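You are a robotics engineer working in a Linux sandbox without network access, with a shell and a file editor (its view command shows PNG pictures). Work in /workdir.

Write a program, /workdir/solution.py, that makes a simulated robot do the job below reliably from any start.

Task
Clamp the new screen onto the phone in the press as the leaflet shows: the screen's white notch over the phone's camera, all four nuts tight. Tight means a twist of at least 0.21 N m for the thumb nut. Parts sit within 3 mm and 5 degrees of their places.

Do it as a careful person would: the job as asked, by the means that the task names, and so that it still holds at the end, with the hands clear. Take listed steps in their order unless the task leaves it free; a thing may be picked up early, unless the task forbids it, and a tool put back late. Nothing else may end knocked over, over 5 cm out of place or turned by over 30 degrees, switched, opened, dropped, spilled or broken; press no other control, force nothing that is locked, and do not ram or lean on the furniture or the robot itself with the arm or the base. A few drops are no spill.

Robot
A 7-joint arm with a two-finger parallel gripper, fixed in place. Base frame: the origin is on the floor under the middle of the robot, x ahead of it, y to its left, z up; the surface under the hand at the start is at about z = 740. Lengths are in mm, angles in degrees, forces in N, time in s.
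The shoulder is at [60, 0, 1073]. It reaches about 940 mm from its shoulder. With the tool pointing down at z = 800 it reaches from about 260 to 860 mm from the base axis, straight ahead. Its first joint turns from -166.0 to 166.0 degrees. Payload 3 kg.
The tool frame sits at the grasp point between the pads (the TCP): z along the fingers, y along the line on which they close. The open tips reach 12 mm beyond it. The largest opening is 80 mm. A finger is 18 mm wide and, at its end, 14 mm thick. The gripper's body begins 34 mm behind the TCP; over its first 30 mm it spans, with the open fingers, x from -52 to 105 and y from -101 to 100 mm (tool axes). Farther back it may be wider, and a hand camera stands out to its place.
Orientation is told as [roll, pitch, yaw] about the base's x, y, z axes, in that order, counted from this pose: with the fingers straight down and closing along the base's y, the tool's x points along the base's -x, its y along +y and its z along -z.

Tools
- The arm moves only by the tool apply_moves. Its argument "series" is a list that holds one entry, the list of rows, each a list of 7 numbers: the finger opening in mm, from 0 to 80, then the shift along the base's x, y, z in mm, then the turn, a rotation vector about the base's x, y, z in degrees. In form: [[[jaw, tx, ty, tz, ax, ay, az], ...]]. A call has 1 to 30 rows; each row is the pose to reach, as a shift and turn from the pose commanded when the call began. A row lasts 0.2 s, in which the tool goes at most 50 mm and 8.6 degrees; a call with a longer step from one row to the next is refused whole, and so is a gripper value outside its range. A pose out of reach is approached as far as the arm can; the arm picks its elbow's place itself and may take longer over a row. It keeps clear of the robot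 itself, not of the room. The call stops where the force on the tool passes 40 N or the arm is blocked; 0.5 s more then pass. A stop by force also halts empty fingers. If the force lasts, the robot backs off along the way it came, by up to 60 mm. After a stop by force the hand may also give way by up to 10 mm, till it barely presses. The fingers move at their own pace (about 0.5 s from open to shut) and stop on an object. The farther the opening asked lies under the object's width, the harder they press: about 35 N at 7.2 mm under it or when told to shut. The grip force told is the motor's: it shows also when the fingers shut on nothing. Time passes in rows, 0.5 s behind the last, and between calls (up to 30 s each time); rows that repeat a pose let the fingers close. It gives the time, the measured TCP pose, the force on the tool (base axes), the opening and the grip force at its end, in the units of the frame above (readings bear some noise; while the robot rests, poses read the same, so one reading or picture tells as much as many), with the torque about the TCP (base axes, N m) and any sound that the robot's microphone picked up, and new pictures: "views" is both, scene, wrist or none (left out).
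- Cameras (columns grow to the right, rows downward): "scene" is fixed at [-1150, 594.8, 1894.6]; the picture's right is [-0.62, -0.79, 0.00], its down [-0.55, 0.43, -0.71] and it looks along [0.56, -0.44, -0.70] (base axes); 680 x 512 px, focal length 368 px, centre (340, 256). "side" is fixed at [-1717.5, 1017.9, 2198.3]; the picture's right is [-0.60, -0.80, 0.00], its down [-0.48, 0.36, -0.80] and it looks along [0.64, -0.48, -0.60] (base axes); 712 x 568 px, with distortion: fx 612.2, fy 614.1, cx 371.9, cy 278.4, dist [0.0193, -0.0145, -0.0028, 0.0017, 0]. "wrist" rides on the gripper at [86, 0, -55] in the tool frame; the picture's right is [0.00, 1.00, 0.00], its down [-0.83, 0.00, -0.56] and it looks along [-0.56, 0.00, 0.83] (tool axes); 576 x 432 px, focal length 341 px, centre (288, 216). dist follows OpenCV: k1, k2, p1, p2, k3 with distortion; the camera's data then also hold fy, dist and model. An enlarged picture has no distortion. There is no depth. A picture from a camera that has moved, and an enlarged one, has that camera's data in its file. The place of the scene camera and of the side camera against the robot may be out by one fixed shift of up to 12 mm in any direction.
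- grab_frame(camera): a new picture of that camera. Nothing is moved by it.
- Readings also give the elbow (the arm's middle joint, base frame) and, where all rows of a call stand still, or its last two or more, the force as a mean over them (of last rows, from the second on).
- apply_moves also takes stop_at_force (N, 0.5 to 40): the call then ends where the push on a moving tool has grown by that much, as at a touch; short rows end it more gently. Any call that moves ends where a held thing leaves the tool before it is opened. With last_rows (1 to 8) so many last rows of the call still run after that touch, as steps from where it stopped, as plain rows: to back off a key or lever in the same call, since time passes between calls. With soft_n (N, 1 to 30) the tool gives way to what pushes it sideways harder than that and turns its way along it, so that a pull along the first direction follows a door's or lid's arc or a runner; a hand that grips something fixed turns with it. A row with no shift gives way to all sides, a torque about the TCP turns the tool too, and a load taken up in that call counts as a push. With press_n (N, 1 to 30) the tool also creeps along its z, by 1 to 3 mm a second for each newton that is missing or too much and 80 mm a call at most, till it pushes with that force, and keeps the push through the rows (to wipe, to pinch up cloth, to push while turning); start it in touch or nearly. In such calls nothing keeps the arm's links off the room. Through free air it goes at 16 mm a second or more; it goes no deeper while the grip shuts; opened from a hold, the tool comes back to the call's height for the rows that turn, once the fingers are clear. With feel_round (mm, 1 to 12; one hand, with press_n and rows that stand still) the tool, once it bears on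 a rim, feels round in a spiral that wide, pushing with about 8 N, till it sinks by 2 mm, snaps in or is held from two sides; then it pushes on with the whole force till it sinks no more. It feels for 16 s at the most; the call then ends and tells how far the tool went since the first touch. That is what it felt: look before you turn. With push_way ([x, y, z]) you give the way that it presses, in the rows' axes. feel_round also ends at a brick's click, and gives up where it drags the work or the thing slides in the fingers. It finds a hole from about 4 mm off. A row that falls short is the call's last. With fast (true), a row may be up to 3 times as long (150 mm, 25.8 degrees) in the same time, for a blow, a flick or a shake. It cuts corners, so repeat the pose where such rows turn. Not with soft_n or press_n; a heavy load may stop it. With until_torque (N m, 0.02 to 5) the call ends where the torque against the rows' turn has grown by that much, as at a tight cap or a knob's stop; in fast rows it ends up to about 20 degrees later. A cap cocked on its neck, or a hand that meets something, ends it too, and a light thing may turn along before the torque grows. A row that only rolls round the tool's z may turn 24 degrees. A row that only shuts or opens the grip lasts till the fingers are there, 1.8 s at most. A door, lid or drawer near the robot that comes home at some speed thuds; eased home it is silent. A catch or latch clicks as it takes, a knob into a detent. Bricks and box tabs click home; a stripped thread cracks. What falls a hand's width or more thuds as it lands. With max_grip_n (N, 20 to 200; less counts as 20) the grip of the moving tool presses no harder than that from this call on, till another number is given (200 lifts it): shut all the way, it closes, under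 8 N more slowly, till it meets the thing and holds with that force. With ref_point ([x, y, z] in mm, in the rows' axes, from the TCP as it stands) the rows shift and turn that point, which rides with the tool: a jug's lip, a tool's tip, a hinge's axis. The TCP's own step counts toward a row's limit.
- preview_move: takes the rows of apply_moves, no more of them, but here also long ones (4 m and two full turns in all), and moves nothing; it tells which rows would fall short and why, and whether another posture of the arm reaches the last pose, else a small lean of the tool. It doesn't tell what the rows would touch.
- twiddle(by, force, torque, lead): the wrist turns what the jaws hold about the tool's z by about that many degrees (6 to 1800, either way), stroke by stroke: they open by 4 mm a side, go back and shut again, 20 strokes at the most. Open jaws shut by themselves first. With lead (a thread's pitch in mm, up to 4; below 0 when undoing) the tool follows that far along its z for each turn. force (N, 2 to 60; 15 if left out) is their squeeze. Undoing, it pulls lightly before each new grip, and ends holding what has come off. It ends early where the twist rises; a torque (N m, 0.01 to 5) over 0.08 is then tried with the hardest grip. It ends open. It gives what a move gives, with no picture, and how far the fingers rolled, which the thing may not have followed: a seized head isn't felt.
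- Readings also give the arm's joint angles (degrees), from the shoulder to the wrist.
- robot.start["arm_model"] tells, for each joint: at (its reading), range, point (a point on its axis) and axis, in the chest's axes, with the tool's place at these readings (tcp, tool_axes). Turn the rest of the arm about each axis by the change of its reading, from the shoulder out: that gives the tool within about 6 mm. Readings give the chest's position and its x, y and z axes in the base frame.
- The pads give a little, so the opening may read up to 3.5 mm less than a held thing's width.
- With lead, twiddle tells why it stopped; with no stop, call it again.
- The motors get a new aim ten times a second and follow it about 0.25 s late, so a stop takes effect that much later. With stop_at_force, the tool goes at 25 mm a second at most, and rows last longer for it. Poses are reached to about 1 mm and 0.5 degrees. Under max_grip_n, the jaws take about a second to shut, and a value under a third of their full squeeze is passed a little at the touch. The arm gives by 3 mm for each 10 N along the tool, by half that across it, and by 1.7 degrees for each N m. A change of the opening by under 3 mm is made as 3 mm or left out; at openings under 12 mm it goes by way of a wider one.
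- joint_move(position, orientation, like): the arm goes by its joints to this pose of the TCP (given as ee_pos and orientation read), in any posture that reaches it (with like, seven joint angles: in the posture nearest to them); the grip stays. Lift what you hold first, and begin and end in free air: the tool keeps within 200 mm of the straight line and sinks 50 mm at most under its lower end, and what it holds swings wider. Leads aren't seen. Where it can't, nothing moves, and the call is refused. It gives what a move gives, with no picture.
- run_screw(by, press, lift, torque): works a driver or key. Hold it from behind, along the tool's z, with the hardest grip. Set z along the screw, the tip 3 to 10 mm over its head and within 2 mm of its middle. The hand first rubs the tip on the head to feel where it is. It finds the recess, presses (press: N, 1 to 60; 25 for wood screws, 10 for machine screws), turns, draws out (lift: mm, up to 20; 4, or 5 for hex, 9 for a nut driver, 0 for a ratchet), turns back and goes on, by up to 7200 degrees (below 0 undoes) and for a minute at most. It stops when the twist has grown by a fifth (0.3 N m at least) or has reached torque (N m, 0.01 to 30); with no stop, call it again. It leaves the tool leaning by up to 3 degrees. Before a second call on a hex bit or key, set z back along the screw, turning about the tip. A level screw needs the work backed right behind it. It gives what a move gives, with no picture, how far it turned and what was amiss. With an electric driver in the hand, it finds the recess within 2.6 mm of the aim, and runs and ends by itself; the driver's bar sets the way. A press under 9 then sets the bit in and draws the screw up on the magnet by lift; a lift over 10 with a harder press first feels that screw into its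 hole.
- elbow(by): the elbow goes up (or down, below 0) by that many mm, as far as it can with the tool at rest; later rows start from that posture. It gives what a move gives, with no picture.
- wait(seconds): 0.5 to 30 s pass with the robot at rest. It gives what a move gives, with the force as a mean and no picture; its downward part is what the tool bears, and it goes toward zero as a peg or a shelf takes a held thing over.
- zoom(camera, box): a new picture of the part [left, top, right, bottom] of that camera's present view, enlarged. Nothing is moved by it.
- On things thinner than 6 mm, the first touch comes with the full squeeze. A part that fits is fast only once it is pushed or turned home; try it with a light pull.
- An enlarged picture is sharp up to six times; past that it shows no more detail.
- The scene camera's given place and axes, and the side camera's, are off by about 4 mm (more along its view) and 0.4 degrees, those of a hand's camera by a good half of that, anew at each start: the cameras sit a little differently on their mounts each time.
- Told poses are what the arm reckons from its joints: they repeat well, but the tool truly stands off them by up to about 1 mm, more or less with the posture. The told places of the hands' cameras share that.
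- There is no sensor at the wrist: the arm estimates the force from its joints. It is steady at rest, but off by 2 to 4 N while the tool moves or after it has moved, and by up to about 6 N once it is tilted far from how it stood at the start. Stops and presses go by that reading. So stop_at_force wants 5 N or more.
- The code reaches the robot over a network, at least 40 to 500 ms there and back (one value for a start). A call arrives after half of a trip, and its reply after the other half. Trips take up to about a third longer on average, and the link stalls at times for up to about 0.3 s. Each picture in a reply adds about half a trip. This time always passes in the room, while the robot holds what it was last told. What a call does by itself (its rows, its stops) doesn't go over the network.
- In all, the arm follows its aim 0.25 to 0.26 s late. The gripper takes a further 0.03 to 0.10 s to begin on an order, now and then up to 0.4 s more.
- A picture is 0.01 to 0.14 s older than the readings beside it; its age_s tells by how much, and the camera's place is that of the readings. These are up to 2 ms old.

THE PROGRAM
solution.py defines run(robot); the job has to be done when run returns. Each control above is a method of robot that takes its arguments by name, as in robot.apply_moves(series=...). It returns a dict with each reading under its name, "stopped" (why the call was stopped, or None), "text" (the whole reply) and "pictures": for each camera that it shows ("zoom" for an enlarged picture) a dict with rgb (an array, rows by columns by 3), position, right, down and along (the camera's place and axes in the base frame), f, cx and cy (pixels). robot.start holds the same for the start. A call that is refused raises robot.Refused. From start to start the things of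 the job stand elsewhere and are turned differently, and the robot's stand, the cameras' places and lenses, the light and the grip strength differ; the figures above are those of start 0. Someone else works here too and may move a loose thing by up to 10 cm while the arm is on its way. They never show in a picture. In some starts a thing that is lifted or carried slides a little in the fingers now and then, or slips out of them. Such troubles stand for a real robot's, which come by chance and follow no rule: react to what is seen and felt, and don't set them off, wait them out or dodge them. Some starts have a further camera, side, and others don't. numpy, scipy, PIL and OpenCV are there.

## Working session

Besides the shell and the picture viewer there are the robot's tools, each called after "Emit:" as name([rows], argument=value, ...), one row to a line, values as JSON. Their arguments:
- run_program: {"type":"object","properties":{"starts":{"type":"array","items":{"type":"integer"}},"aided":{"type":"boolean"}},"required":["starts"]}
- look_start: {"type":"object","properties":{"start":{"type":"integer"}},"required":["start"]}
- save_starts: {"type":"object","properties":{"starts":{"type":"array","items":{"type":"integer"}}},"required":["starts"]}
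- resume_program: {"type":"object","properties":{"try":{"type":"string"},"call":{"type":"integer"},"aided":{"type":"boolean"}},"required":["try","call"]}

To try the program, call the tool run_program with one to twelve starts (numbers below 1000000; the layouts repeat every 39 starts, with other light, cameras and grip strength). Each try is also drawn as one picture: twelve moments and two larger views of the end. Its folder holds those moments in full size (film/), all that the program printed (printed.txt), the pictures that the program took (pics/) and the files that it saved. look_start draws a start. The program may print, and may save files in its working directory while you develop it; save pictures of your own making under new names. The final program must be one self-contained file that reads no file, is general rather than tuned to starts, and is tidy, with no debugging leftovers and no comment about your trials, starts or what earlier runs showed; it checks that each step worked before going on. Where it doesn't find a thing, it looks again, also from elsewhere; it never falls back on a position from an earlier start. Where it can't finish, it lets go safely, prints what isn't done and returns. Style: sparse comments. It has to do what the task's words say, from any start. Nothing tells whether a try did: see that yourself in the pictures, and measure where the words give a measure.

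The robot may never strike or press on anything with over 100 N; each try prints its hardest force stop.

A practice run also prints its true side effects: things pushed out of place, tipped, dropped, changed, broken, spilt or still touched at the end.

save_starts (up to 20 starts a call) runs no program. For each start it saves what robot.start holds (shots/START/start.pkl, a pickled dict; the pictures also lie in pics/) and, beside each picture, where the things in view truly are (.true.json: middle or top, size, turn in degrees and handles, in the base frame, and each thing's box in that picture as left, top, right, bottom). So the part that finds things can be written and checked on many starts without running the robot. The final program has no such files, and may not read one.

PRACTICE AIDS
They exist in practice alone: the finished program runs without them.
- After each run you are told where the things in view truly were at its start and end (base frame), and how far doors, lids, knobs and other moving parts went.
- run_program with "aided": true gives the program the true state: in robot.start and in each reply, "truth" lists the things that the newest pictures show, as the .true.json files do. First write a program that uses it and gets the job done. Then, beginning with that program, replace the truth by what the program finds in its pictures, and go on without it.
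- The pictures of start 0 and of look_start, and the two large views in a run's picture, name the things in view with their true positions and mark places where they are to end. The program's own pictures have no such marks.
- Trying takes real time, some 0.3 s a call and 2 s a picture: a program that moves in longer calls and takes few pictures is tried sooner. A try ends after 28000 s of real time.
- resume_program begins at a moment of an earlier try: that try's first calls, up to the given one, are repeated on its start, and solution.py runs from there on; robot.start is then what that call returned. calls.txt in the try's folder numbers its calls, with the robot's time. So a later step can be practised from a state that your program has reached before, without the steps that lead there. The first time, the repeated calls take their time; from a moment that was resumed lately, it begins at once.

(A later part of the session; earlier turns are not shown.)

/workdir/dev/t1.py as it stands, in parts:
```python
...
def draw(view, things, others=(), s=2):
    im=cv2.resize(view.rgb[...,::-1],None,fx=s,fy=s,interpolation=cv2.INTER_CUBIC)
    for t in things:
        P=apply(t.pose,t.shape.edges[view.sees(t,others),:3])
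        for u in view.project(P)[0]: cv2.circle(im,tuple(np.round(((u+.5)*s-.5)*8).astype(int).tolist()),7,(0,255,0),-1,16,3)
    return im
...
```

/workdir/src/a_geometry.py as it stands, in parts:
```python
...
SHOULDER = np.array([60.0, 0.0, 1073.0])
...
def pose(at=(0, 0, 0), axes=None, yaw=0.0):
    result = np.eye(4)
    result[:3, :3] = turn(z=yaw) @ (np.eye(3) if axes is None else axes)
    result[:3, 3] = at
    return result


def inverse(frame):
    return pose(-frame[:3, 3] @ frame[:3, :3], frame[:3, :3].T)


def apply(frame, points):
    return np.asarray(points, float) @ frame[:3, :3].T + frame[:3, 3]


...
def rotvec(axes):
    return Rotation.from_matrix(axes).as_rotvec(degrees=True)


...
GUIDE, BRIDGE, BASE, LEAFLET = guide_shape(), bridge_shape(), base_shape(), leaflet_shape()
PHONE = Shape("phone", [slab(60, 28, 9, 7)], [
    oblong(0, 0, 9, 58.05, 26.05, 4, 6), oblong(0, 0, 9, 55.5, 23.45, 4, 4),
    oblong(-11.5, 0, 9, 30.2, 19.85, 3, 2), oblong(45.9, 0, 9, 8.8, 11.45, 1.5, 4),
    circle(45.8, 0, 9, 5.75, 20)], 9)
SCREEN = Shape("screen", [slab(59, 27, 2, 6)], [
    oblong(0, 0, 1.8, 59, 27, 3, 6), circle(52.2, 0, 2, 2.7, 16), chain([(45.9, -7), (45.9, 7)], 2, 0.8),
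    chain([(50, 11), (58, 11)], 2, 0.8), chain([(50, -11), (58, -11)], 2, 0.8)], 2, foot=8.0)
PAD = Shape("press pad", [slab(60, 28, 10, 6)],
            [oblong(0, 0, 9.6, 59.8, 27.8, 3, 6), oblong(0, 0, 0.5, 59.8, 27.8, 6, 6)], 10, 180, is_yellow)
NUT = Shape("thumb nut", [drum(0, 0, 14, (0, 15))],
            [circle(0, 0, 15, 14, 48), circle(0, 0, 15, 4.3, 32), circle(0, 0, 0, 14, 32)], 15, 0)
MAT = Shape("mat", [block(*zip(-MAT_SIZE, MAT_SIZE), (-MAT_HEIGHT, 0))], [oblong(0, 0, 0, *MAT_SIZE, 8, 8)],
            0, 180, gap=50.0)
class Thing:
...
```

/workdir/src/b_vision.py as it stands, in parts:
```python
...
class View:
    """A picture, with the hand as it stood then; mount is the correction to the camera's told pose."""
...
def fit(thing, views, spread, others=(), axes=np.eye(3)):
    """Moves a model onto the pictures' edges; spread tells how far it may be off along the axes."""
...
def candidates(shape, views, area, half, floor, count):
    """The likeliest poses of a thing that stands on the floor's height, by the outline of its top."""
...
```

Emit:
run_program(starts=[0,1,2,5,7,9,13,15,16,19,23,24], aided=true)

```text
start 0: the program ran to its end; ended at 74 s after 61 calls; force stops 0; side effects: none; picture: runs/009_start0/film.png
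truly, at the start (base frame, mm): press base middle [291.0, 439.0, 773.0], turned -151.0 degrees; corner guide middle [30.0, 546.0, 756.0], turned 138.0 degrees; corner guide middle [59.0, 614.0, 756.0], turned -9.0 degrees; corner guide middle [115.0, 663.0, 756.0], turned 156.0 degrees; corner guide middle [-16.0, 508.0, 753.0], turned 1.0 degrees; screenless phone middle [238.0, 689.0, 750.0], turned -50.0 degrees; new screen middle [166.0, 583.0, 755.0], turned -45.0 degrees; rubber press pad middle [626.0, 260.0, 751.0], turned -156.0 degrees; clamp bridge middle [396.0, 337.0, 762.0], turned 130.0 degrees; clamp bridge middle [514.0, 21.0, 759.0], turned -96.0 degrees; thumb nut middle [540.0, 123.0, 753.0], turned 91.0 degrees; thumb nut middle [407.0, 189.0, 753.0], turned 40.0 degrees; thumb nut middle [670.0, 187.0, 753.0], turned 55.0 degrees; thumb nut middle [470.0, 288.0, 753.0], turned -86.0 degrees; grey work mat middle [318.0, 431.0, 747.0], turned -45.0 degrees
truly, at the end (base frame, mm): press base middle [291.0, 439.0, 773.0], turned -151.0 degrees; corner guide middle [30.0, 546.0, 756.0], turned 138.0 degrees; corner guide middle [59.0, 614.0, 756.0], turned -9.0 degrees; corner guide middle [115.0, 663.0, 756.0], turned 156.0 degrees; corner guide middle [-16.0, 508.0, 753.0], turned 1.0 degrees; screenless phone middle [238.0, 689.0, 750.0], turned -50.0 degrees; new screen middle [166.0, 583.0, 755.0], turned -45.0 degrees; rubber press pad middle [626.0, 260.0, 751.0], turned -156.0 degrees; clamp bridge middle [396.0, 337.0, 762.0], turned 130.0 degrees; clamp bridge middle [514.0, 21.0, 759.0], turned -96.0 degrees; thumb nut middle [540.0, 123.0, 753.0], turned 91.0 degrees; thumb nut middle [407.0, 189.0, 753.0], turned 40.0 degrees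; thumb nut middle [670.0, 187.0, 753.0], turned 55.0 degrees; thumb nut middle [470.0, 288.0, 753.0], turned -86.0 degrees
leaf 6.4 [39.8, 2.0, 17.7, 98.7, -1.1, 78.7, 13.1] -12 None
survey 12.4 [22.1, 7.4, 2.5, 97.7, -8.2, 97.7, -19.4] 24 None
survey 17.8 [32.7, 1.3, 13.3, 105.0, 0.6, 98.1, 1.5] -2 None
survey 23.4 [44.7, 10.3, 24.5, 95.0, 5.9, 97.7, 24.9] -26 None
survey 28.9 [66.1, 38.6, 26.0, 66.0, 0.9, 95.9, 44.3] -42 None
base [np.float64(0.74), np.float64(0.31), np.float64(0.25), np.float64(0.27)]
cal 35.2 [40.7, 6.9, 15.1, 122.7, 18.6, 67.1, 44.1] -60 None
cal 40.9 [46.0, 0.3, 19.7, 148.0, -4.5, 28.6, 37.2] -33 None
cal 47.1 [45.9, 18.0, 21.1, 118.3, -17.0, 66.6, -15.5] 30 None
cal 52.9 [32.0, -1.7, 18.4, 138.7, 6.3, 42.9, -91.7] 86 None
cal 58.7 [38.2, -1.2, 26.0, 139.8, -28.9, 35.9, -95.1] 121 None
True [ 0.57 -1.26 -1.38] [ 0.17 -0.19 -0.38] [290.35 438.94 746.63]
tilted 64.9 [67.5, 24.0, 35.0, 118.2, -22.8, 62.7, -5.3] 23 None
tilted 73.8 [11.0, 11.1, -6.4, 131.1, -5.4, 56.4, -13.3] 19 None

start 1: the program ran to its end; ended at 69 s after 50 calls; force stops 0; side effects: none; picture: runs/009_start1/film.png
truly, at the start (base frame, mm): press base middle [390.0, 535.0, 773.0], turned -98.0 degrees; corner guide middle [133.0, 589.0, 756.0], turned -152.0 degrees; corner guide middle [91.0, 726.0, 756.0], turned -156.0 degrees; corner guide middle [206.0, 799.0, 756.0], turned 68.0 degrees; corner guide middle [67.0, 778.0, 756.0], turned -127.0 degrees; screenless phone middle [311.0, 728.0, 750.0], turned -41.0 degrees; new screen middle [237.0, 654.0, 755.0], turned -45.0 degrees; rubber press pad middle [615.0, 424.0, 751.0], turned -48.0 degrees; clamp bridge middle [264.0, 456.0, 762.0], turned 48.0 degrees; clamp bridge middle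 [625.0, 245.0, 762.0], turned 42.0 degrees; thumb nut middle [502.0, 192.0, 753.0], turned 157.0 degrees; thumb nut middle [559.0, 223.0, 753.0], turned -169.0 degrees; thumb nut middle [728.0, 279.0, 753.0], turned 59.0 degrees; thumb nut middle [563.0, 139.0, 753.0], turned 125.0 degrees; grey work mat middle [389.0, 502.0, 747.0], turned -45.0 degrees
truly, at the end (base frame, mm): press base middle [390.0, 535.0, 773.0], turned -98.0 degrees; corner guide middle [133.0, 589.0, 756.0], turned -152.0 degrees; corner guide middle [91.0, 726.0, 756.0], turned -156.0 degrees; corner guide middle [206.0, 799.0, 756.0], turned 68.0 degrees; corner guide middle [67.0, 778.0, 756.0], turned -127.0 degrees; screenless phone middle [311.0, 728.0, 750.0], turned -41.0 degrees; new screen middle [237.0, 654.0, 755.0], turned -45.0 degrees; rubber press pad middle [615.0, 424.0, 751.0], turned -48.0 degrees; clamp bridge middle [264.0, 456.0, 762.0], turned 48.0 degrees; clamp bridge middle [625.0, 245.0, 762.0], turned 42.0 degrees; thumb nut middle [502.0, 192.0, 753.0], turned 157.0 degrees; thumb nut middle [559.0, 223.0, 753.0], turned -169.0 degrees; thumb nut middle [728.0, 279.0, 753.0], turned 59.0 degrees; thumb nut middle [563.0, 139.0, 753.0], turned 125.0 degrees; grey work mat middle [389.0, 502.0, 747.0], turned -45.0 degrees; screen press leaflet middle [645.0, 704.0, 873.0], turned -35.0 degrees
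leaf 7.0 [41.6, 15.3, 18.3, 81.6, -5.2, 83.2, 14.5] -11 None
survey 14.0 [22.2, 19.8, 6.6, 80.3, -9.0, 103.1, -16.6] 21 None
survey 20.6 [33.5, 13.6, 15.2, 89.5, -2.1, 101.4, 3.9] -2 None
survey 27.2 [47.9, 23.6, 23.3, 76.9, 1.2, 103.1, 25.6] -23 None
survey 33.6 [66.1, 29.6, 28.6, 71.7, -3.4, 91.7, 47.4] -44 None
base [np.float64(0.82), np.float64(0.2), np.float64(0.23), np.float64(0.24)]
cal 41.3 [41.6, 27.8, 13.0, 93.1, 14.0, 74.2, 49.9] -59 None
cal 47.9 [49.0, 18.2, 12.1, 122.5, -9.8, 37.0, 39.9] -32 None
cal 55.1 [47.3, 38.8, 18.3, 85.1, -20.2, 79.3, -16.5] 29 None
cal 61.9 [20.3, 20.0, 30.1, 112.6, -8.0, 49.9, -79.1] 84 None
cal 68.8 [32.0, 20.7, 30.3, 113.0, -39.2, 46.1, -91.5] 121 None
True [ 0.11  0.97 -1.93] [ 0.08  0.07 -0.18] [389.91 533.56 746.03]

start 2: the program ran to its end; ended at 66 s after 50 calls; force stops 0; side effects: none; picture: runs/009_start2/film.png
truly, at the start (base frame, mm): press base middle [416.0, 499.0, 773.0], turned 169.0 degrees; corner guide middle [242.0, 679.0, 756.0], turned 128.0 degrees; corner guide middle [-4.0, 737.0, 756.0], turned 24.0 degrees; corner guide middle [133.0, 532.0, 756.0], turned 142.0 degrees; corner guide middle [46.0, 757.0, 756.0], turned 148.0 degrees; screenless phone middle [186.0, 790.0, 750.0], turned 57.0 degrees; new screen middle [166.0, 654.0, 755.0], turned -45.0 degrees; rubber press pad middle [631.0, 242.0, 751.0], turned -139.0 degrees; clamp bridge middle [234.0, 378.0, 762.0], turned 39.0 degrees; clamp bridge middle [395.0, 250.0, 762.0], turned -153.0 degrees; thumb nut middle [515.0, 404.0, 753.0], turned 36.0 degrees; thumb nut middle [547.0, 354.0, 753.0], turned -20.0 degrees; thumb nut middle [518.0, 103.0, 753.0], turned -169.0 degrees; thumb nut middle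 [618.0, 339.0, 753.0], turned 100.0 degrees; grey work mat middle [318.0, 502.0, 747.0], turned -45.0 degrees
truly, at the end (base frame, mm): press base middle [416.0, 499.0, 773.0], turned 169.0 degrees; corner guide middle [242.0, 679.0, 756.0], turned 128.0 degrees; corner guide middle [-4.0, 737.0, 756.0], turned 24.0 degrees; corner guide middle [133.0, 532.0, 756.0], turned 142.0 degrees; corner guide middle [46.0, 757.0, 756.0], turned 148.0 degrees; screenless phone middle [186.0, 790.0, 750.0], turned 57.0 degrees; new screen middle [166.0, 654.0, 755.0], turned -45.0 degrees; rubber press pad middle [631.0, 242.0, 751.0], turned -139.0 degrees; clamp bridge middle [234.0, 378.0, 762.0], turned 39.0 degrees; clamp bridge middle [395.0, 250.0, 762.0], turned -153.0 degrees; thumb nut middle [515.0, 404.0, 753.0], turned 36.0 degrees; thumb nut middle [547.0, 354.0, 753.0], turned -20.0 degrees; thumb nut middle [518.0, 103.0, 753.0], turned -169.0 degrees; thumb nut middle [618.0, 339.0, 753.0], turned 100.0 degrees; grey work mat middle [318.0, 502.0, 747.0], turned -45.0 degrees; screen press leaflet middle [563.0, 723.0, 873.0], turned -44.0 degrees
leaf 6.2 [69.0, 10.5, -8.9, 87.6, 1.2, 81.6, 15.6] -16 None
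survey 12.8 [52.6, 11.3, -25.0, 93.5, -2.7, 99.1, -17.6] 17 None
survey 19.0 [63.1, 7.7, -13.4, 97.2, 4.0, 99.7, 4.8] -7 None
survey 25.1 [75.8, 19.2, -7.4, 81.5, 12.4, 101.5, 23.8] -29 None
survey 31.1 [89.1, 28.9, 1.5, 69.1, 9.9, 91.8, 45.7] -49 None
base [np.float64(0.88), np.float64(0.34), np.float64(0.27), np.float64(0.27)]
cal 38.9 [63.0, 25.9, -17.2, 95.7, 27.3, 77.2, 41.3] -59 None
cal 45.2 [74.2, 16.5, -16.6, 125.5, 4.5, 35.7, 30.3] -33 None
cal 52.0 [65.9, 34.9, -9.8, 90.1, -4.7, 75.5, -25.3] 29 None
cal 58.9 [46.7, 15.3, -1.9, 115.8, 6.2, 48.6, -89.1] 84 None
cal 65.3 [58.6, 15.5, -2.1, 117.5, -25.5, 40.3, -99.3] 121 None
True [-0.28 -0.71 -0.77] [-0.09  0.02  0.01] [415.32 499.57 746.91]

start 5: the program ran to its end; ended at 55 s after 50 calls; force stops 0; side effects: none; picture: runs/009_start5/film.png
truly, at the start (base frame, mm): press base middle [420.0, 526.0, 773.0], turned -144.0 degrees; corner guide middle [273.0, 484.0, 756.0], turned 22.0 degrees; corner guide middle [253.0, 534.0, 756.0], turned 81.0 degrees; corner guide middle [311.0, 430.0, 756.0], turned 51.0 degrees; corner guide middle [196.0, 521.0, 756.0], turned 5.0 degrees; screenless phone middle [262.0, 779.0, 750.0], turned -141.0 degrees; new screen middle [237.0, 654.0, 755.0], turned -45.0 degrees; rubber press pad middle [592.0, 429.0, 751.0], turned 128.0 degrees; clamp bridge middle [449.0, 347.0, 762.0], turned -108.0 degrees; clamp bridge middle [578.0, 279.0, 762.0], turned -99.0 degrees; thumb nut middle [661.0, 319.0, 753.0], turned -172.0 degrees; thumb nut middle [710.0, 372.0, 753.0], turned -109.0 degrees; thumb nut middle [566.0, 152.0, 753.0], turned 51.0 degrees; thumb nut middle [713.0, 263.0, 753.0], turned -109.0 degrees; grey work mat middle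 [389.0, 502.0, 747.0], turned -45.0 degrees; screen press leaflet middle [661.0, 697.0, 873.0], turned -42.0 degrees
truly, at the end (base frame, mm): press base middle [420.0, 526.0, 773.0], turned -144.0 degrees; corner guide middle [273.0, 484.0, 756.0], turned 22.0 degrees; corner guide middle [253.0, 534.0, 756.0], turned 81.0 degrees; corner guide middle [311.0, 430.0, 756.0], turned 51.0 degrees; corner guide middle [196.0, 521.0, 756.0], turned 5.0 degrees; screenless phone middle [262.0, 779.0, 750.0], turned -141.0 degrees; new screen middle [237.0, 654.0, 755.0], turned -45.0 degrees; rubber press pad middle [592.0, 429.0, 751.0], turned 128.0 degrees; clamp bridge middle [449.0, 347.0, 762.0], turned -108.0 degrees; clamp bridge middle [578.0, 279.0, 762.0], turned -99.0 degrees; thumb nut middle [661.0, 319.0, 753.0], turned -172.0 degrees; thumb nut middle [710.0, 372.0, 753.0], turned -109.0 degrees; thumb nut middle [566.0, 152.0, 753.0], turned 51.0 degrees; thumb nut middle [713.0, 263.0, 753.0], turned -109.0 degrees; grey work mat middle [389.0, 502.0, 747.0], turned -45.0 degrees; screen press leaflet middle [661.0, 697.0, 873.0], turned -42.0 degrees
leaf 5.7 [50.6, 17.3, 7.6, 78.1, -2.3, 83.7, 12.3] -11 None
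survey 11.2 [30.1, 22.6, -2.6, 76.1, -6.0, 104.5, -18.4] 20 None
survey 16.2 [42.0, 15.9, 6.1, 85.7, -0.7, 102.6, 2.3] -2 None
survey 21.2 [58.0, 24.9, 10.3, 73.3, 5.0, 104.2, 23.2] -23 None
survey 26.1 [74.4, 30.8, 16.9, 67.2, 1.4, 93.2, 44.0] -43 None
base [np.float64(0.95), np.float64(0.26), np.float64(0.31), np.float64(0.46)]
cal 32.7 [48.4, 28.6, 1.5, 89.7, 19.2, 77.0, 47.5] -60 None
cal 37.9 [57.4, 18.2, 1.2, 120.8, -4.5, 37.6, 36.1] -32 None
cal 43.7 [52.6, 39.0, 8.4, 82.1, -14.9, 80.0, -19.8] 29 None
cal 49.4 [30.6, 19.1, 16.7, 110.4, -2.1, 50.9, -82.4] 83 None
cal 54.8 [40.7, 19.9, 18.3, 111.2, -32.7, 45.0, -96.0] 121 None
True [-0.43  2.18  3.27] [ 0.02  0.07 -0.14] [420.66 526.79 747.7 ]

start 7: the program ran to its end; ended at 55 s after 50 calls; force stops 0; side effects: none; picture: runs/009_start7/film.png
truly, at the start (base frame, mm): press base middle [341.0, 484.0, 773.0], turned -43.0 degrees; corner guide middle [130.0, 819.0, 756.0], turned 134.0 degrees; corner guide middle [191.0, 542.0, 756.0], turned -119.0 degrees; corner guide middle [138.0, 758.0, 756.0], turned -142.0 degrees; corner guide middle [77.0, 737.0, 756.0], turned -110.0 degrees; screenless phone middle [362.0, 717.0, 750.0], turned 144.0 degrees; new screen middle [202.0, 689.0, 755.0], turned -45.0 degrees; rubber press pad middle [580.0, 460.0, 751.0], turned -48.0 degrees; clamp bridge middle [238.0, 412.0, 762.0], turned -131.0 degrees; clamp bridge middle [511.0, 403.0, 762.0], turned 28.0 degrees; thumb nut middle [549.0, 176.0, 753.0], turned -83.0 degrees; thumb nut middle [392.0, 291.0, 753.0], turned 76.0 degrees; thumb nut middle [639.0, 385.0, 753.0], turned -138.0 degrees; thumb nut middle [588.0, 230.0, 753.0], turned 46.0 degrees; grey work mat middle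 [354.0, 537.0, 747.0], turned -45.0 degrees
truly, at the end (base frame, mm): press base middle [341.0, 484.0, 773.0], turned -43.0 degrees; corner guide middle [130.0, 819.0, 756.0], turned 134.0 degrees; corner guide middle [191.0, 542.0, 756.0], turned -119.0 degrees; corner guide middle [138.0, 758.0, 756.0], turned -142.0 degrees; corner guide middle [77.0, 737.0, 756.0], turned -110.0 degrees; screenless phone middle [362.0, 717.0, 750.0], turned 144.0 degrees; new screen middle [202.0, 689.0, 755.0], turned -45.0 degrees; rubber press pad middle [580.0, 460.0, 751.0], turned -48.0 degrees; clamp bridge middle [238.0, 412.0, 762.0], turned -131.0 degrees; clamp bridge middle [511.0, 403.0, 762.0], turned 28.0 degrees; thumb nut middle [549.0, 176.0, 753.0], turned -83.0 degrees; thumb nut middle [392.0, 291.0, 753.0], turned 76.0 degrees; thumb nut middle [639.0, 385.0, 753.0], turned -138.0 degrees; thumb nut middle [588.0, 230.0, 753.0], turned 46.0 degrees; grey work mat middle [354.0, 537.0, 747.0], turned -45.0 degrees; screen press leaflet middle [530.0, 811.0, 873.0], turned -37.0 degrees
leaf 5.3 [57.4, 21.7, 2.8, 71.4, -1.3, 86.4, 15.6] -15 None
survey 11.2 [35.9, 21.8, -6.0, 77.4, -4.1, 104.6, -15.0] 16 None
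survey 16.4 [50.6, 18.0, -0.5, 82.7, 2.1, 103.3, 5.4] -6 None
survey 21.4 [62.9, 31.7, 7.6, 62.4, 6.5, 108.0, 26.2] -27 None
survey 26.6 [83.7, 21.8, 11.5, 84.4, -1.0, 76.7, 50.5] -50 None
base [np.float64(0.97), np.float64(0.3), np.float64(0.35), np.float64(0.23)]
cal 33.0 [55.3, 16.0, -1.8, 109.5, 20.9, 70.6, 44.0] -60 None
cal 38.3 [62.8, 8.5, 0.3, 136.3, -4.2, 31.8, 36.6] -33 None
cal 44.1 [60.9, 25.8, 2.9, 104.2, -11.4, 70.7, -20.5] 29 None
cal 49.6 [42.6, 7.7, 6.8, 126.5, 4.3, 45.8, -88.8] 85 None
cal 55.0 [50.9, 8.1, 11.1, 127.9, -30.2, 38.6, -95.6] 121 None
True [ 0.35 -0.7  -1.38] [ 0.06 -0.03 -0.2 ] [340.75 484.7  747.47]

start 9: the program ran to its end; ended at 67 s after 55 calls; force stops 0; side effects: none; picture: runs/009_start9/film.png
truly, at the start (base frame, mm): press base middle [320.0, 585.0, 773.0], turned 15.0 degrees; corner guide middle [-100.0, 775.0, 753.0], turned -133.0 degrees; corner guide middle [-40.0, 811.0, 756.0], turned -178.0 degrees; corner guide middle [80.0, 501.0, 756.0], turned -5.0 degrees; corner guide middle [28.0, 746.0, 756.0], turned -21.0 degrees; screenless phone middle [190.0, 829.0, 750.0], turned -34.0 degrees; new screen middle [131.0, 689.0, 755.0], turned -45.0 degrees; rubber press pad middle [543.0, 467.0, 751.0], turned 121.0 degrees; clamp bridge middle [158.0, 462.0, 762.0], turned -9.0 degrees; clamp bridge middle [514.0, 327.0, 762.0], turned 22.0 degrees; thumb nut middle [368.0, 262.0, 753.0], turned 19.0 degrees; thumb nut middle [417.0, 397.0, 753.0], turned -27.0 degrees; thumb nut middle [562.0, 223.0, 753.0], turned -71.0 degrees; thumb nut middle [633.0, 312.0, 753.0], turned -4.0 degrees; grey work mat middle [283.0, 537.0, 747.0], turned -45.0 degrees
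truly, at the end (base frame, mm): press base middle [320.0, 585.0, 773.0], turned 15.0 degrees; corner guide middle [-100.0, 775.0, 753.0], turned -133.0 degrees; corner guide middle [-40.0, 811.0, 756.0], turned -178.0 degrees; corner guide middle [80.0, 501.0, 756.0], turned -5.0 degrees; corner guide middle [28.0, 746.0, 756.0], turned -21.0 degrees; screenless phone middle [190.0, 829.0, 750.0], turned -34.0 degrees; new screen middle [131.0, 689.0, 755.0], turned -45.0 degrees; rubber press pad middle [543.0, 467.0, 751.0], turned 121.0 degrees; clamp bridge middle [158.0, 462.0, 762.0], turned -9.0 degrees; clamp bridge middle [514.0, 327.0, 762.0], turned 22.0 degrees; thumb nut middle [368.0, 262.0, 753.0], turned 19.0 degrees; thumb nut middle [417.0, 397.0, 753.0], turned -27.0 degrees; thumb nut middle [562.0, 223.0, 753.0], turned -71.0 degrees; thumb nut middle [633.0, 312.0, 753.0], turned -4.0 degrees; white plug middle [-135.0, 952.0, 751.0], turned -45.0 degrees; white lead middle [-234.0, 918.0, 749.0]
leaf 5.8 [61.7, 13.2, 5.9, 83.8, -1.8, 82.2, 22.2] -21 None
survey 11.8 [41.2, 7.8, -5.7, 96.8, -3.6, 99.1, -9.9] 11 None
survey 17.3 [51.9, 8.9, 5.3, 95.3, 4.1, 99.9, 11.7] -13 None
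survey 22.9 [67.9, 24.5, 9.4, 74.2, 9.0, 102.2, 31.4] -33 None
survey 28.5 [87.4, 24.3, 16.9, 81.4, -3.5, 77.8, 58.3] -56 None
base [np.float64(0.86), np.float64(0.41), np.float64(0.21), np.float64(0.3)]
cal 35.6 [57.8, 29.5, 2.9, 89.0, 18.9, 76.6, 47.9] -60 None
cal 41.3 [69.1, 19.6, 0.0, 119.0, -3.6, 38.7, 35.4] -32 None
cal 47.6 [63.7, 39.9, 7.7, 80.9, -14.4, 80.0, -20.8] 30 None
cal 53.5 [39.9, 20.2, 18.3, 109.4, -3.6, 51.0, -81.5] 83 None
cal 59.3 [52.4, 20.7, 17.2, 110.4, -33.3, 45.2, -94.9] 120 None
True [-0.43 -1.87  0.96] [-0.05  0.02  0.07] [319.02 584.47 747.19]
tilted 66.2 [92.3, 59.3, 24.4, 58.6, -43.5, 67.1, -82.6] 104 None

start 13: the program ran to its end; ended at 65 s after 60 calls; force stops 0; side effects: none; picture: runs/009_start13/film.png
truly, at the start (base frame, mm): press base middle [311.0, 566.0, 773.0], turned -28.0 degrees; corner guide middle [127.0, 497.0, 756.0], turned 179.0 degrees; corner guide middle [-148.0, 637.0, 753.0], turned 0.0 degrees; corner guide middle [76.0, 420.0, 755.0], turned 57.0 degrees; corner guide middle [44.0, 599.0, 756.0], turned -88.0 degrees; screenless phone middle [101.0, 804.0, 750.0], turned 116.0 degrees; new screen middle [60.0, 689.0, 755.0], turned -45.0 degrees; rubber press pad middle [549.0, 380.0, 751.0], turned 97.0 degrees; clamp bridge middle [192.0, 371.0, 762.0], turned -160.0 degrees; clamp bridge middle [512.0, 279.0, 762.0], turned -154.0 degrees; thumb nut middle [335.0, 214.0, 753.0], turned 145.0 degrees; thumb nut middle [470.0, 458.0, 753.0], turned -167.0 degrees; thumb nut middle [373.0, 160.0, 753.0], turned 136.0 degrees; thumb nut middle [388.0, 247.0, 753.0], turned 36.0 degrees; grey work mat middle [212.0, 537.0, 747.0], turned -45.0 degrees
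truly, at the end (base frame, mm): press base middle [311.0, 566.0, 773.0], turned -28.0 degrees; corner guide middle [127.0, 497.0, 756.0], turned 179.0 degrees; corner guide middle [-148.0, 637.0, 753.0], turned 0.0 degrees; corner guide middle [76.0, 420.0, 755.0], turned 57.0 degrees; corner guide middle [44.0, 599.0, 756.0], turned -88.0 degrees; screenless phone middle [101.0, 804.0, 750.0], turned 116.0 degrees; new screen middle [60.0, 689.0, 755.0], turned -45.0 degrees; rubber press pad middle [549.0, 380.0, 751.0], turned 97.0 degrees; clamp bridge middle [192.0, 371.0, 762.0], turned -160.0 degrees; clamp bridge middle [512.0, 279.0, 762.0], turned -154.0 degrees; thumb nut middle [335.0, 214.0, 753.0], turned 145.0 degrees; thumb nut middle [470.0, 458.0, 753.0], turned -167.0 degrees; thumb nut middle [373.0, 160.0, 753.0], turned 136.0 degrees; thumb nut middle [388.0, 247.0, 753.0], turned 36.0 degrees; grey work mat middle [212.0, 537.0, 747.0], turned -45.0 degrees
leaf 5.6 [50.4, 8.9, 22.7, 90.4, -3.7, 80.8, 28.6] -26 None
survey 11.1 [31.2, -1.8, 7.2, 108.8, -2.4, 96.7, -5.7] 7 None
survey 15.9 [41.9, 2.0, 19.4, 104.5, 6.4, 96.8, 16.7] -20 None
survey 20.7 [59.7, 22.0, 24.9, 80.3, 6.2, 98.4, 40.2] -40 None
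survey 25.7 [83.1, 28.8, 29.4, 77.4, -10.1, 79.1, 66.8] -61 None
base [np.float64(0.96), np.float64(0.37), np.float64(0.39), np.float64(0.19)]
cal 32.3 [46.3, 26.3, 15.9, 95.5, 13.4, 73.5, 50.4] -60 None
cal 37.3 [53.4, 17.1, 15.4, 124.1, -10.8, 36.7, 40.6] -33 None
cal 43.0 [54.1, 37.1, 19.0, 87.9, -20.9, 78.5, -15.5] 29 None
cal 48.3 [27.1, 18.7, 30.7, 114.3, -7.7, 49.6, -79.5] 84 None
cal 53.5 [38.4, 19.3, 31.4, 114.9, -38.6, 45.7, -91.2] 121 None
True [ 0.45 -1.33 -1.13] [-0.01  0.26 -0.12] [311.   564.83 746.27]
tilted 59.9 [88.5, 51.2, 31.6, 72.8, -28.2, 82.8, -2.9] 18 None
tilted 65.2 [55.9, 8.3, 33.8, 137.7, -12.1, 54.8, -6.8] 18 None

start 15: the program ran to its end; ended at 62 s after 55 calls; force stops 0; side effects: none; picture: runs/009_start15/film.png
truly, at the start (base frame, mm): press base middle [600.0, 79.0, 773.0], turned 79.0 degrees; corner guide middle [480.0, 102.0, 756.0], turned -180.0 degrees; corner guide middle [485.0, 232.0, 756.0], turned -27.0 degrees; corner guide middle [451.0, 525.0, 755.0], turned 154.0 degrees; corner guide middle [651.0, 511.0, 756.0], turned -25.0 degrees; screenless phone middle [753.0, 279.0, 750.0], turned -74.0 degrees; new screen middle [630.0, 345.0, 755.0], turned -90.0 degrees; rubber press pad middle [735.0, -85.0, 751.0], turned -93.0 degrees; clamp bridge middle [600.0, -45.0, 762.0], turned -86.0 degrees; clamp bridge middle [713.0, -256.0, 762.0], turned 42.0 degrees; thumb nut middle [548.0, -99.0, 753.0], turned 101.0 degrees; thumb nut middle [500.0, -265.0, 753.0], turned -5.0 degrees; thumb nut middle [617.0, -135.0, 753.0], turned -162.0 degrees; thumb nut middle [477.0, -195.0, 753.0], turned -45.0 degrees; grey work mat middle [630.0, 130.0, 747.0], turned -90.0 degrees
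truly, at the end (base frame, mm): press base middle [600.0, 79.0, 773.0], turned 79.0 degrees; corner guide middle [480.0, 102.0, 756.0], turned -180.0 degrees; corner guide middle [485.0, 232.0, 756.0], turned -27.0 degrees; corner guide middle [451.0, 525.0, 755.0], turned 154.0 degrees; corner guide middle [651.0, 511.0, 756.0], turned -25.0 degrees; screenless phone middle [753.0, 279.0, 750.0], turned -74.0 degrees; new screen middle [630.0, 345.0, 755.0], turned -90.0 degrees; rubber press pad middle [735.0, -85.0, 751.0], turned -93.0 degrees; clamp bridge middle [600.0, -45.0, 762.0], turned -86.0 degrees; clamp bridge middle [713.0, -256.0, 762.0], turned 42.0 degrees; thumb nut middle [548.0, -99.0, 753.0], turned 101.0 degrees; thumb nut middle [500.0, -265.0, 753.0], turned -5.0 degrees; thumb nut middle [617.0, -135.0, 753.0], turned -162.0 degrees; thumb nut middle [477.0, -195.0, 753.0], turned -45.0 degrees; white lead middle [534.0, 765.0, 749.0]; white plug middle [627.0, 719.0, 751.0], turned -90.0 degrees
leaf 5.7 [13.7, 15.0, -2.6, 81.3, 0.3, 83.0, 12.0] -12 None
survey 11.4 [-6.2, 19.2, -14.2, 81.7, -3.6, 102.1, -19.5] 19 None
survey 16.4 [6.4, 13.5, -5.5, 89.0, 1.8, 102.0, 1.9] -3 None
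survey 21.4 [18.1, 22.8, 2.9, 75.9, 7.9, 103.6, 22.5] -25 None
survey 26.4 [34.1, 28.8, 9.4, 69.4, 5.1, 92.4, 43.6] -45 None
base [np.float64(0.89), np.float64(0.31), np.float64(0.29), np.float64(0.24)]
cal 33.0 [9.0, 13.5, -7.2, 113.5, 22.1, 69.8, 42.7] -60 None
cal 38.2 [16.7, 6.5, -4.9, 139.6, -3.2, 30.7, 36.4] -33 None
cal 44.0 [15.2, 23.4, -3.6, 108.5, -8.7, 68.5, -22.1] 29 None
cal 49.5 [0.1, 5.2, -2.5, 130.2, 5.4, 44.4, -89.7] 85 None
cal 54.9 [8.4, 5.7, 2.0, 131.3, -29.1, 37.2, -95.2] 120 None
True [ 1.22  1.93 -0.32] [ 0.08 -0.21 -0.43] [600.55  78.16 746.61]
tilted 61.6 [44.1, 42.3, 16.2, 82.9, -21.2, 74.4, -21.4] 35 None

start 16: the program ran to its end; ended at 62 s after 55 calls; force stops 0; side effects: none; picture: runs/009_start16/film.png
truly, at the start (base frame, mm): press base middle [358.0, 580.0, 773.0], turned -133.0 degrees; corner guide middle [131.0, 616.0, 756.0], turned 133.0 degrees; corner guide middle [61.0, 645.0, 756.0], turned 142.0 degrees; corner guide middle [4.0, 813.0, 753.0], turned -30.0 degrees; corner guide middle [-52.0, 724.0, 756.0], turned -107.0 degrees; screenless phone middle [218.0, 844.0, 750.0], turned 40.0 degrees; new screen middle [202.0, 689.0, 755.0], turned -45.0 degrees; rubber press pad middle [624.0, 431.0, 751.0], turned 148.0 degrees; clamp bridge middle [399.0, 260.0, 762.0], turned 32.0 degrees; clamp bridge middle [463.0, 350.0, 762.0], turned -143.0 degrees; thumb nut middle [518.0, 199.0, 753.0], turned -92.0 degrees; thumb nut middle [678.0, 293.0, 753.0], turned -20.0 degrees; thumb nut middle [607.0, 238.0, 753.0], turned 133.0 degrees; thumb nut middle [500.0, 264.0, 753.0], turned 6.0 degrees
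truly, at the end (base frame, mm): press base middle [358.0, 580.0, 773.0], turned -133.0 degrees; corner guide middle [131.0, 616.0, 756.0], turned 133.0 degrees; corner guide middle [61.0, 645.0, 756.0], turned 142.0 degrees; corner guide middle [4.0, 813.0, 753.0], turned -30.0 degrees; corner guide middle [-52.0, 724.0, 756.0], turned -107.0 degrees; screenless phone middle [218.0, 844.0, 750.0], turned 40.0 degrees; new screen middle [202.0, 689.0, 755.0], turned -45.0 degrees; rubber press pad middle [624.0, 431.0, 751.0], turned 148.0 degrees; clamp bridge middle [399.0, 260.0, 762.0], turned 32.0 degrees; clamp bridge middle [463.0, 350.0, 762.0], turned -143.0 degrees; thumb nut middle [518.0, 199.0, 753.0], turned -92.0 degrees; thumb nut middle [678.0, 293.0, 753.0], turned -20.0 degrees; thumb nut middle [607.0, 238.0, 753.0], turned 133.0 degrees; thumb nut middle [500.0, 264.0, 753.0], turned 6.0 degrees; white plug middle [-65.0, 952.0, 751.0], turned -45.0 degrees; white lead middle [-163.0, 918.0, 749.0]
leaf 6.6 [39.8, 19.9, 25.9, 76.1, -8.9, 85.3, 20.8] -16 None
survey 12.1 [19.2, 18.5, 14.6, 82.6, -9.5, 103.1, -10.6] 15 None
survey 17.1 [31.1, 16.3, 22.8, 86.5, -2.2, 102.6, 9.9] -7 None
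survey 23.6 [48.4, 29.9, 29.1, 69.1, -1.3, 104.7, 31.8] -27 None
survey 28.6 [66.5, 23.4, 34.2, 86.2, -9.8, 77.1, 56.7] -51 None
base [np.float64(0.85), np.float64(0.46), np.float64(0.53), np.float64(0.4)]
cal 34.8 [40.6, 33.5, 21.3, 86.2, 9.1, 75.5, 53.4] -59 None
cal 39.9 [47.2, 23.0, 19.3, 116.4, -14.8, 39.9, 43.2] -33 None
cal 45.5 [49.5, 45.2, 24.3, 76.0, -25.7, 84.4, -15.3] 30 None
cal 50.8 [18.4, 26.8, 39.3, 106.6, -16.3, 52.4, -73.6] 83 None
cal 56.0 [31.4, 27.3, 38.1, 106.4, -44.9, 51.2, -89.3] 121 None
True [-3.74  0.19 -2.9 ] [-0.21  0.13 -0.12] [358.14 580.68 747.88]
tilted 62.0 [74.6, 61.2, 32.3, 58.2, -30.0, 67.2, -19.2] 30 None

start 19: the program ran to its end; ended at 55 s after 52 calls; force stops 0; side effects: none; picture: runs/009_start19/film.png
truly, at the start (base frame, mm): press base middle [479.0, 270.0, 773.0], turned 105.0 degrees; corner guide middle [299.0, 424.0, 754.0], turned 16.0 degrees; corner guide middle [520.0, 545.0, 756.0], turned 48.0 degrees; corner guide middle [408.0, 546.0, 756.0], turned 105.0 degrees; corner guide middle [307.0, 644.0, 756.0], turned 75.0 degrees; screenless phone middle [585.0, 445.0, 750.0], turned -86.0 degrees; new screen middle [480.0, 445.0, 755.0], turned -90.0 degrees; rubber press pad middle [623.0, -46.0, 751.0], turned 13.0 degrees; clamp bridge middle [388.0, 45.0, 762.0], turned 76.0 degrees; clamp bridge middle [466.0, -8.0, 762.0], turned -92.0 degrees; thumb nut middle [496.0, -138.0, 753.0], turned -109.0 degrees; thumb nut middle [417.0, -117.0, 753.0], turned 138.0 degrees; thumb nut middle [598.0, -141.0, 753.0], turned -161.0 degrees; thumb nut middle [331.0, -150.0, 753.0], turned 39.0 degrees
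truly, at the end (base frame, mm): press base middle [479.0, 270.0, 773.0], turned 105.0 degrees; corner guide middle [299.0, 424.0, 754.0], turned 16.0 degrees; corner guide middle [520.0, 545.0, 756.0], turned 48.0 degrees; corner guide middle [408.0, 546.0, 756.0], turned 105.0 degrees; corner guide middle [307.0, 644.0, 756.0], turned 75.0 degrees; screenless phone middle [585.0, 445.0, 750.0], turned -86.0 degrees; new screen middle [480.0, 445.0, 755.0], turned -90.0 degrees; rubber press pad middle [623.0, -46.0, 751.0], turned 13.0 degrees; clamp bridge middle [388.0, 45.0, 762.0], turned 76.0 degrees; clamp bridge middle [466.0, -8.0, 762.0], turned -92.0 degrees; thumb nut middle [496.0, -138.0, 753.0], turned -109.0 degrees; thumb nut middle [417.0, -117.0, 753.0], turned 138.0 degrees; thumb nut middle [598.0, -141.0, 753.0], turned -161.0 degrees; thumb nut middle [331.0, -150.0, 753.0], turned 39.0 degrees; grey work mat middle [480.0, 230.0, 747.0], turned -90.0 degrees
leaf 3.9 [1.5, -4.3, 24.0, 105.5, 1.4, 77.8, 26.0] -27 None
survey 9.1 [-12.3, -11.8, 1.6, 120.1, -3.7, 95.4, -9.6] 12 None
survey 13.9 [-1.1, -10.0, 15.0, 117.8, 8.6, 95.3, 13.4] -20 None
survey 18.5 [10.9, 8.8, 26.6, 97.6, 11.1, 93.8, 37.9] -42 None
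survey 23.2 [31.5, 29.6, 33.9, 73.9, -3.5, 87.4, 64.0] -60 None
base [np.float64(0.84), np.float64(0.4), np.float64(0.26), np.float64(0.23)]
cal 28.9 [4.4, 6.5, 21.9, 123.5, 18.1, 66.2, 44.3] -60 None
cal 33.8 [10.0, -0.1, 26.0, 148.3, -4.5, 28.7, 37.4] -33 None
cal 39.3 [11.5, 17.8, 25.8, 119.3, -18.2, 66.2, -14.3] 29 None
cal 44.3 [-2.1, -1.9, 22.6, 138.9, 7.0, 43.3, -92.4] 86 None
cal 49.5 [4.5, -1.9, 29.7, 140.6, -28.3, 34.7, -95.3] 121 None
True [ 1.3  -0.24 -2.23] [-0.04  0.06 -0.04] [479.34 269.28 746.91]
tilted 55.0 [23.6, 20.2, 41.1, 125.1, -25.6, 60.1, -10.2] 31 None

start 23: the program ran to its end; ended at 69 s after 61 calls; force stops 0; side effects: none; picture: runs/009_start23/film.png
truly, at the start (base frame, mm): press base middle [393.0, 621.0, 773.0], turned 42.0 degrees; corner guide middle [474.0, 413.0, 756.0], turned -68.0 degrees; corner guide middle [21.0, 617.0, 755.0], turned -167.0 degrees; corner guide middle [154.0, 742.0, 756.0], turned -31.0 degrees; corner guide middle [55.0, 759.0, 756.0], turned 46.0 degrees; screenless phone middle [267.0, 787.0, 750.0], turned 113.0 degrees; new screen middle [237.0, 654.0, 755.0], turned -45.0 degrees; rubber press pad middle [623.0, 390.0, 751.0], turned -30.0 degrees; clamp bridge middle [491.0, 357.0, 762.0], turned -41.0 degrees; clamp bridge middle [606.0, 143.0, 759.0], turned -140.0 degrees; thumb nut middle [508.0, 289.0, 753.0], turned 52.0 degrees; thumb nut middle [445.0, 274.0, 753.0], turned 50.0 degrees; thumb nut middle [472.0, 233.0, 753.0], turned 16.0 degrees; thumb nut middle [702.0, 325.0, 753.0], turned 164.0 degrees
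truly, at the end (base frame, mm): press base middle [393.0, 621.0, 773.0], turned 42.0 degrees; corner guide middle [474.0, 413.0, 756.0], turned -68.0 degrees; corner guide middle [21.0, 617.0, 755.0], turned -167.0 degrees; corner guide middle [154.0, 742.0, 756.0], turned -31.0 degrees; corner guide middle [55.0, 759.0, 756.0], turned 46.0 degrees; screenless phone middle [267.0, 787.0, 750.0], turned 113.0 degrees; new screen middle [237.0, 654.0, 755.0], turned -45.0 degrees; rubber press pad middle [623.0, 390.0, 751.0], turned -30.0 degrees; clamp bridge middle [491.0, 357.0, 762.0], turned -41.0 degrees; clamp bridge middle [606.0, 143.0, 759.0], turned -140.0 degrees; thumb nut middle [508.0, 289.0, 753.0], turned 52.0 degrees; thumb nut middle [445.0, 274.0, 753.0], turned 50.0 degrees; thumb nut middle [472.0, 233.0, 753.0], turned 16.0 degrees; thumb nut middle [702.0, 325.0, 753.0], turned 164.0 degrees; grey work mat middle [389.0, 502.0, 747.0], turned -45.0 degrees
leaf 6.3 [41.3, 18.9, 19.4, 76.7, -6.3, 84.7, 15.7] -12 None
survey 11.9 [21.5, 21.9, 8.3, 77.2, -9.3, 104.1, -14.9] 19 None
survey 16.8 [33.1, 17.0, 16.4, 84.9, -2.4, 103.1, 5.4] -3 None
survey 21.7 [48.4, 27.6, 23.7, 71.3, 0.1, 104.9, 27.1] -24 None
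survey 26.7 [67.5, 34.4, 27.7, 64.0, -4.9, 94.6, 47.7] -44 None
base [np.float64(0.94), np.float64(0.42), np.float64(0.31), np.float64(0.2)]
cal 32.8 [45.2, 44.7, 16.8, 66.3, 8.6, 83.9, 55.2] -60 None
cal 37.9 [52.7, 29.4, 12.5, 104.6, -11.7, 44.0, 40.2] -32 None
cal 43.5 [47.7, 43.4, 20.3, 78.3, -20.4, 72.7, -19.0] 30 None
cal 48.6 [26.2, 34.5, 32.6, 92.4, -16.4, 58.3, -73.8] 83 None
cal 54.0 [38.4, 34.3, 31.2, 93.5, -43.3, 54.9, -92.7] 121 None
True [ 0.25  1.28 -2.32] [0.02 0.09 0.29] [394.84 620.35 746.21]
tilted 59.9 [70.4, 40.0, 31.8, 91.9, -27.9, 74.1, -9.8] 28 None
tilted 68.4 [15.2, 26.5, 2.1, 107.1, -9.3, 64.6, -19.1] 27 None

start 24: the program ran to its end; ended at 62 s after 50 calls; force stops 0; side effects: none; picture: runs/009_start24/film.png
truly, at the start (base frame, mm): press base middle [472.0, 602.0, 773.0], turned 66.0 degrees; corner guide middle [433.0, 341.0, 756.0], turned 100.0 degrees; corner guide middle [172.0, 694.0, 756.0], turned -25.0 degrees; corner guide middle [296.0, 418.0, 756.0], turned 42.0 degrees; corner guide middle [128.0, 734.0, 756.0], turned 54.0 degrees; screenless phone middle [331.0, 806.0, 750.0], turned -30.0 degrees; new screen middle [308.0, 654.0, 755.0], turned -45.0 degrees; rubber press pad middle [524.0, 235.0, 751.0], turned 116.0 degrees; clamp bridge middle [540.0, 389.0, 762.0], turned 141.0 degrees; clamp bridge middle [693.0, 407.0, 762.0], turned -113.0 degrees; thumb nut middle [599.0, 159.0, 753.0], turned 85.0 degrees; thumb nut middle [726.0, 301.0, 753.0], turned -116.0 degrees; thumb nut middle [803.0, 345.0, 753.0], turned 2.0 degrees; thumb nut middle [652.0, 126.0, 753.0], turned 75.0 degrees
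truly, at the end (base frame, mm): press base middle [472.0, 602.0, 773.0], turned 66.0 degrees; corner guide middle [433.0, 341.0, 756.0], turned 100.0 degrees; corner guide middle [172.0, 694.0, 756.0], turned -25.0 degrees; corner guide middle [296.0, 418.0, 756.0], turned 42.0 degrees; corner guide middle [128.0, 734.0, 756.0], turned 54.0 degrees; screenless phone middle [331.0, 806.0, 750.0], turned -30.0 degrees; new screen middle [308.0, 654.0, 755.0], turned -45.0 degrees; rubber press pad middle [524.0, 235.0, 751.0], turned 116.0 degrees; clamp bridge middle [540.0, 389.0, 762.0], turned 141.0 degrees; clamp bridge middle [693.0, 407.0, 762.0], turned -113.0 degrees; thumb nut middle [599.0, 159.0, 753.0], turned 85.0 degrees; thumb nut middle [726.0, 301.0, 753.0], turned -116.0 degrees; thumb nut middle [803.0, 345.0, 753.0], turned 2.0 degrees; thumb nut middle [652.0, 126.0, 753.0], turned 75.0 degrees; grey work mat middle [460.0, 502.0, 747.0], turned -45.0 degrees; screen press leaflet middle [689.0, 710.0, 873.0], turned -43.0 degrees
leaf 6.7 [47.7, 9.6, 5.1, 97.2, -2.6, 62.5, 8.2] -7 None
survey 12.9 [31.8, 18.4, -11.3, 84.7, -2.4, 90.4, -24.4] 25 None
survey 18.6 [44.3, 31.5, -2.6, 62.0, 0.0, 110.5, -3.7] 3 None
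survey 24.2 [56.9, 13.5, 6.3, 91.1, 2.8, 89.4, 17.5] -19 None
survey 29.7 [70.9, 34.2, 11.5, 60.3, -2.3, 99.9, 15.6] -14 None
base [np.float64(0.94), np.float64(0.44), np.float64(0.47), np.float64(0.28)]
cal 36.9 [54.9, 40.1, -0.5, 72.2, 12.7, 75.1, 55.1] -62 None
cal 42.6 [60.3, 33.6, -2.7, 96.7, -0.6, 46.8, 33.0] -32 None
cal 48.9 [52.1, 48.2, 6.6, 67.4, -10.6, 75.5, -24.6] 30 None
cal 55.0 [33.2, 36.6, 18.0, 84.4, -8.2, 60.0, -78.4] 82 None
cal 61.0 [44.3, 36.9, 17.5, 85.3, -34.1, 54.7, -98.8] 121 None
True [ 0.84 -2.46 -2.63] [ 0.1   0.01 -0.07] [472.53 601.2  746.64]
```

```bash
cd /workdir; cat > dev/t3.py <<'E'
import sys,pickle,time,glob
exec(''.join(open(f'src/{f}.py').read() for f in ('a_geometry','b_vision','c_arm','d_plan','e_job')))
from t1 import draw
np.set_printoptions(precision=2,suppress=True,legacy='1.25') if np.__version__>='2' else np.set_printoptions(precision=2,suppress=True)
def load(f):
    log,T,mat=pickle.load(open(f,'rb')); V={}
    for tag,d in log:
        v=View.__new__(View); v.__dict__.update(d); V.setdefault(tag,[]).append(v)
    return V,T,mat
NAMES = {'corner guide': GUIDE, 'screenless phone': PHONE, 'new screen': SCREEN, 'rubber press pad': PAD, 'clamp bridge': BRIDGE, 'thumb nut': NUT}
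FILES=sorted(glob.glob('runs/009_start*/survey.pkl'),key=lambda f:int(f.split('start')[1].split('/')[0]))
if __name__=='__main__':
    ims=[]
    for f in FILES:
        V,T,m=load(f); t=time.time()
        c=candidates(MAT,V['survey']+V['leaf'],m,(80,60),746,1)[0]
        mat=fit(c,V['survey'],(5,5,1,.05,.05,.7))
        if mat.pose[:3,1]@(mat.middle-SHOULDER)<0: mat.pose=mat.pose@pose(yaw=180)
        sc=[x for x in T if x['name']=='new screen'][0]
        r=[fit(Thing(LEAFLET,mat.pose@pose((x,y,-6),yaw=a)),V['leaf'],(20,12,1,2,.3,3)) for x,y,a in product((-40,15,70),(205,240),(-5,5))]
        r.sort(key=lambda x:-x.match); L=inverse(mat.pose)@r[0].pose
        print(f[9:17],f'{mat.match:.2f}',apply(inverse(mat.pose),sc['centre']),np.array([x.match for x in r[:6]]),L[:3,3],rotvec(L[:3,:3]),f'{time.time()-t:.1f}s')
        ims.append(draw(V['leaf'][0],r[:1],s=0.7))
    cv2.imwrite('tmp/m.png',np.vstack([np.hstack(ims[k:k+4]) for k in (0,4,8)]))
E
python3 dev/t3.py
```

```text
start0/s 0.91 [-214.24   -0.18    7.42] [0.7  0.49 0.48 0.48 0.48 0.47] [-105.94  230.54   -5.56] [ 0.67  1.34 -1.82] 0.9s
start1/s 0.83 [-215.99    1.11    7.77] [0.79 0.79 0.76 0.71 0.71 0.7 ] [ 54.25 230.35   0.6 ] [-1.64 -0.79  9.38] 0.9s
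start2/s 0.74 [-220.99    2.98    9.45] [0.66 0.66 0.65 0.65 0.61 0.58] [ 11.62 235.    -6.38] [0.69 0.78 1.6 ] 0.9s
start5/s 0.79 [-211.54    1.33   10.52] [0.72 0.71 0.66 0.65 0.64 0.63] [ 56.58 235.55  -2.79] [-1.27 -1.57 -0.5 ] 0.9s
start7/s 0.77 [-211.37    2.82   11.12] [0.66 0.62 0.61 0.54 0.53 0.52] [-52.3  229.82   0.03] [-3.52 -2.68  6.45] 0.9s
start9/s 0.83 [-216.93   -3.08   12.18] [0.69 0.68 0.67 0.67 0.62 0.54] [-16.54 230.12  -8.59] [2.06 1.6  7.  ] 0.9s
start13/ 0.88 [-214.03    0.62    6.99] [0.77 0.77 0.76 0.73 0.72 0.72] [ 25.81 218.71  -5.63] [-0.85 -0.25  1.77] 0.8s
start15/ 0.91 [-215.27    0.51    7.64] [0.83 0.83 0.75 0.63 0.54 0.53] [ 85.31 200.23  -5.14] [-1.03  0.2  -2.54] 0.8s
start16/ 0.75 [-210.79    2.06   10.59] [0.74 0.72 0.71 0.62 0.62 0.55] [ 71.71 225.24  -3.25] [-0.51 -0.4   4.32] 0.9s
start19/ 0.93 [-212.73   -4.6    13.51] [0.73 0.72 0.72 0.71 0.7  0.7 ] [ 51.31 222.36  -5.73] [ 0.57 -0.2  -0.25] 0.9s
start23/ 0.84 [-212.54   -6.08   14.01] [0.76 0.71 0.7  0.7  0.65 0.62] [ 50.74 206.41  -3.31] [-0.15  0.38 -4.02] 0.9s
start24/ 0.87 [-212.39    4.46   11.42] [0.68 0.67 0.67 0.67 0.67 0.66] [ 26.56 223.82  -4.76] [-0.51 -0.28  1.77] 0.9s
```

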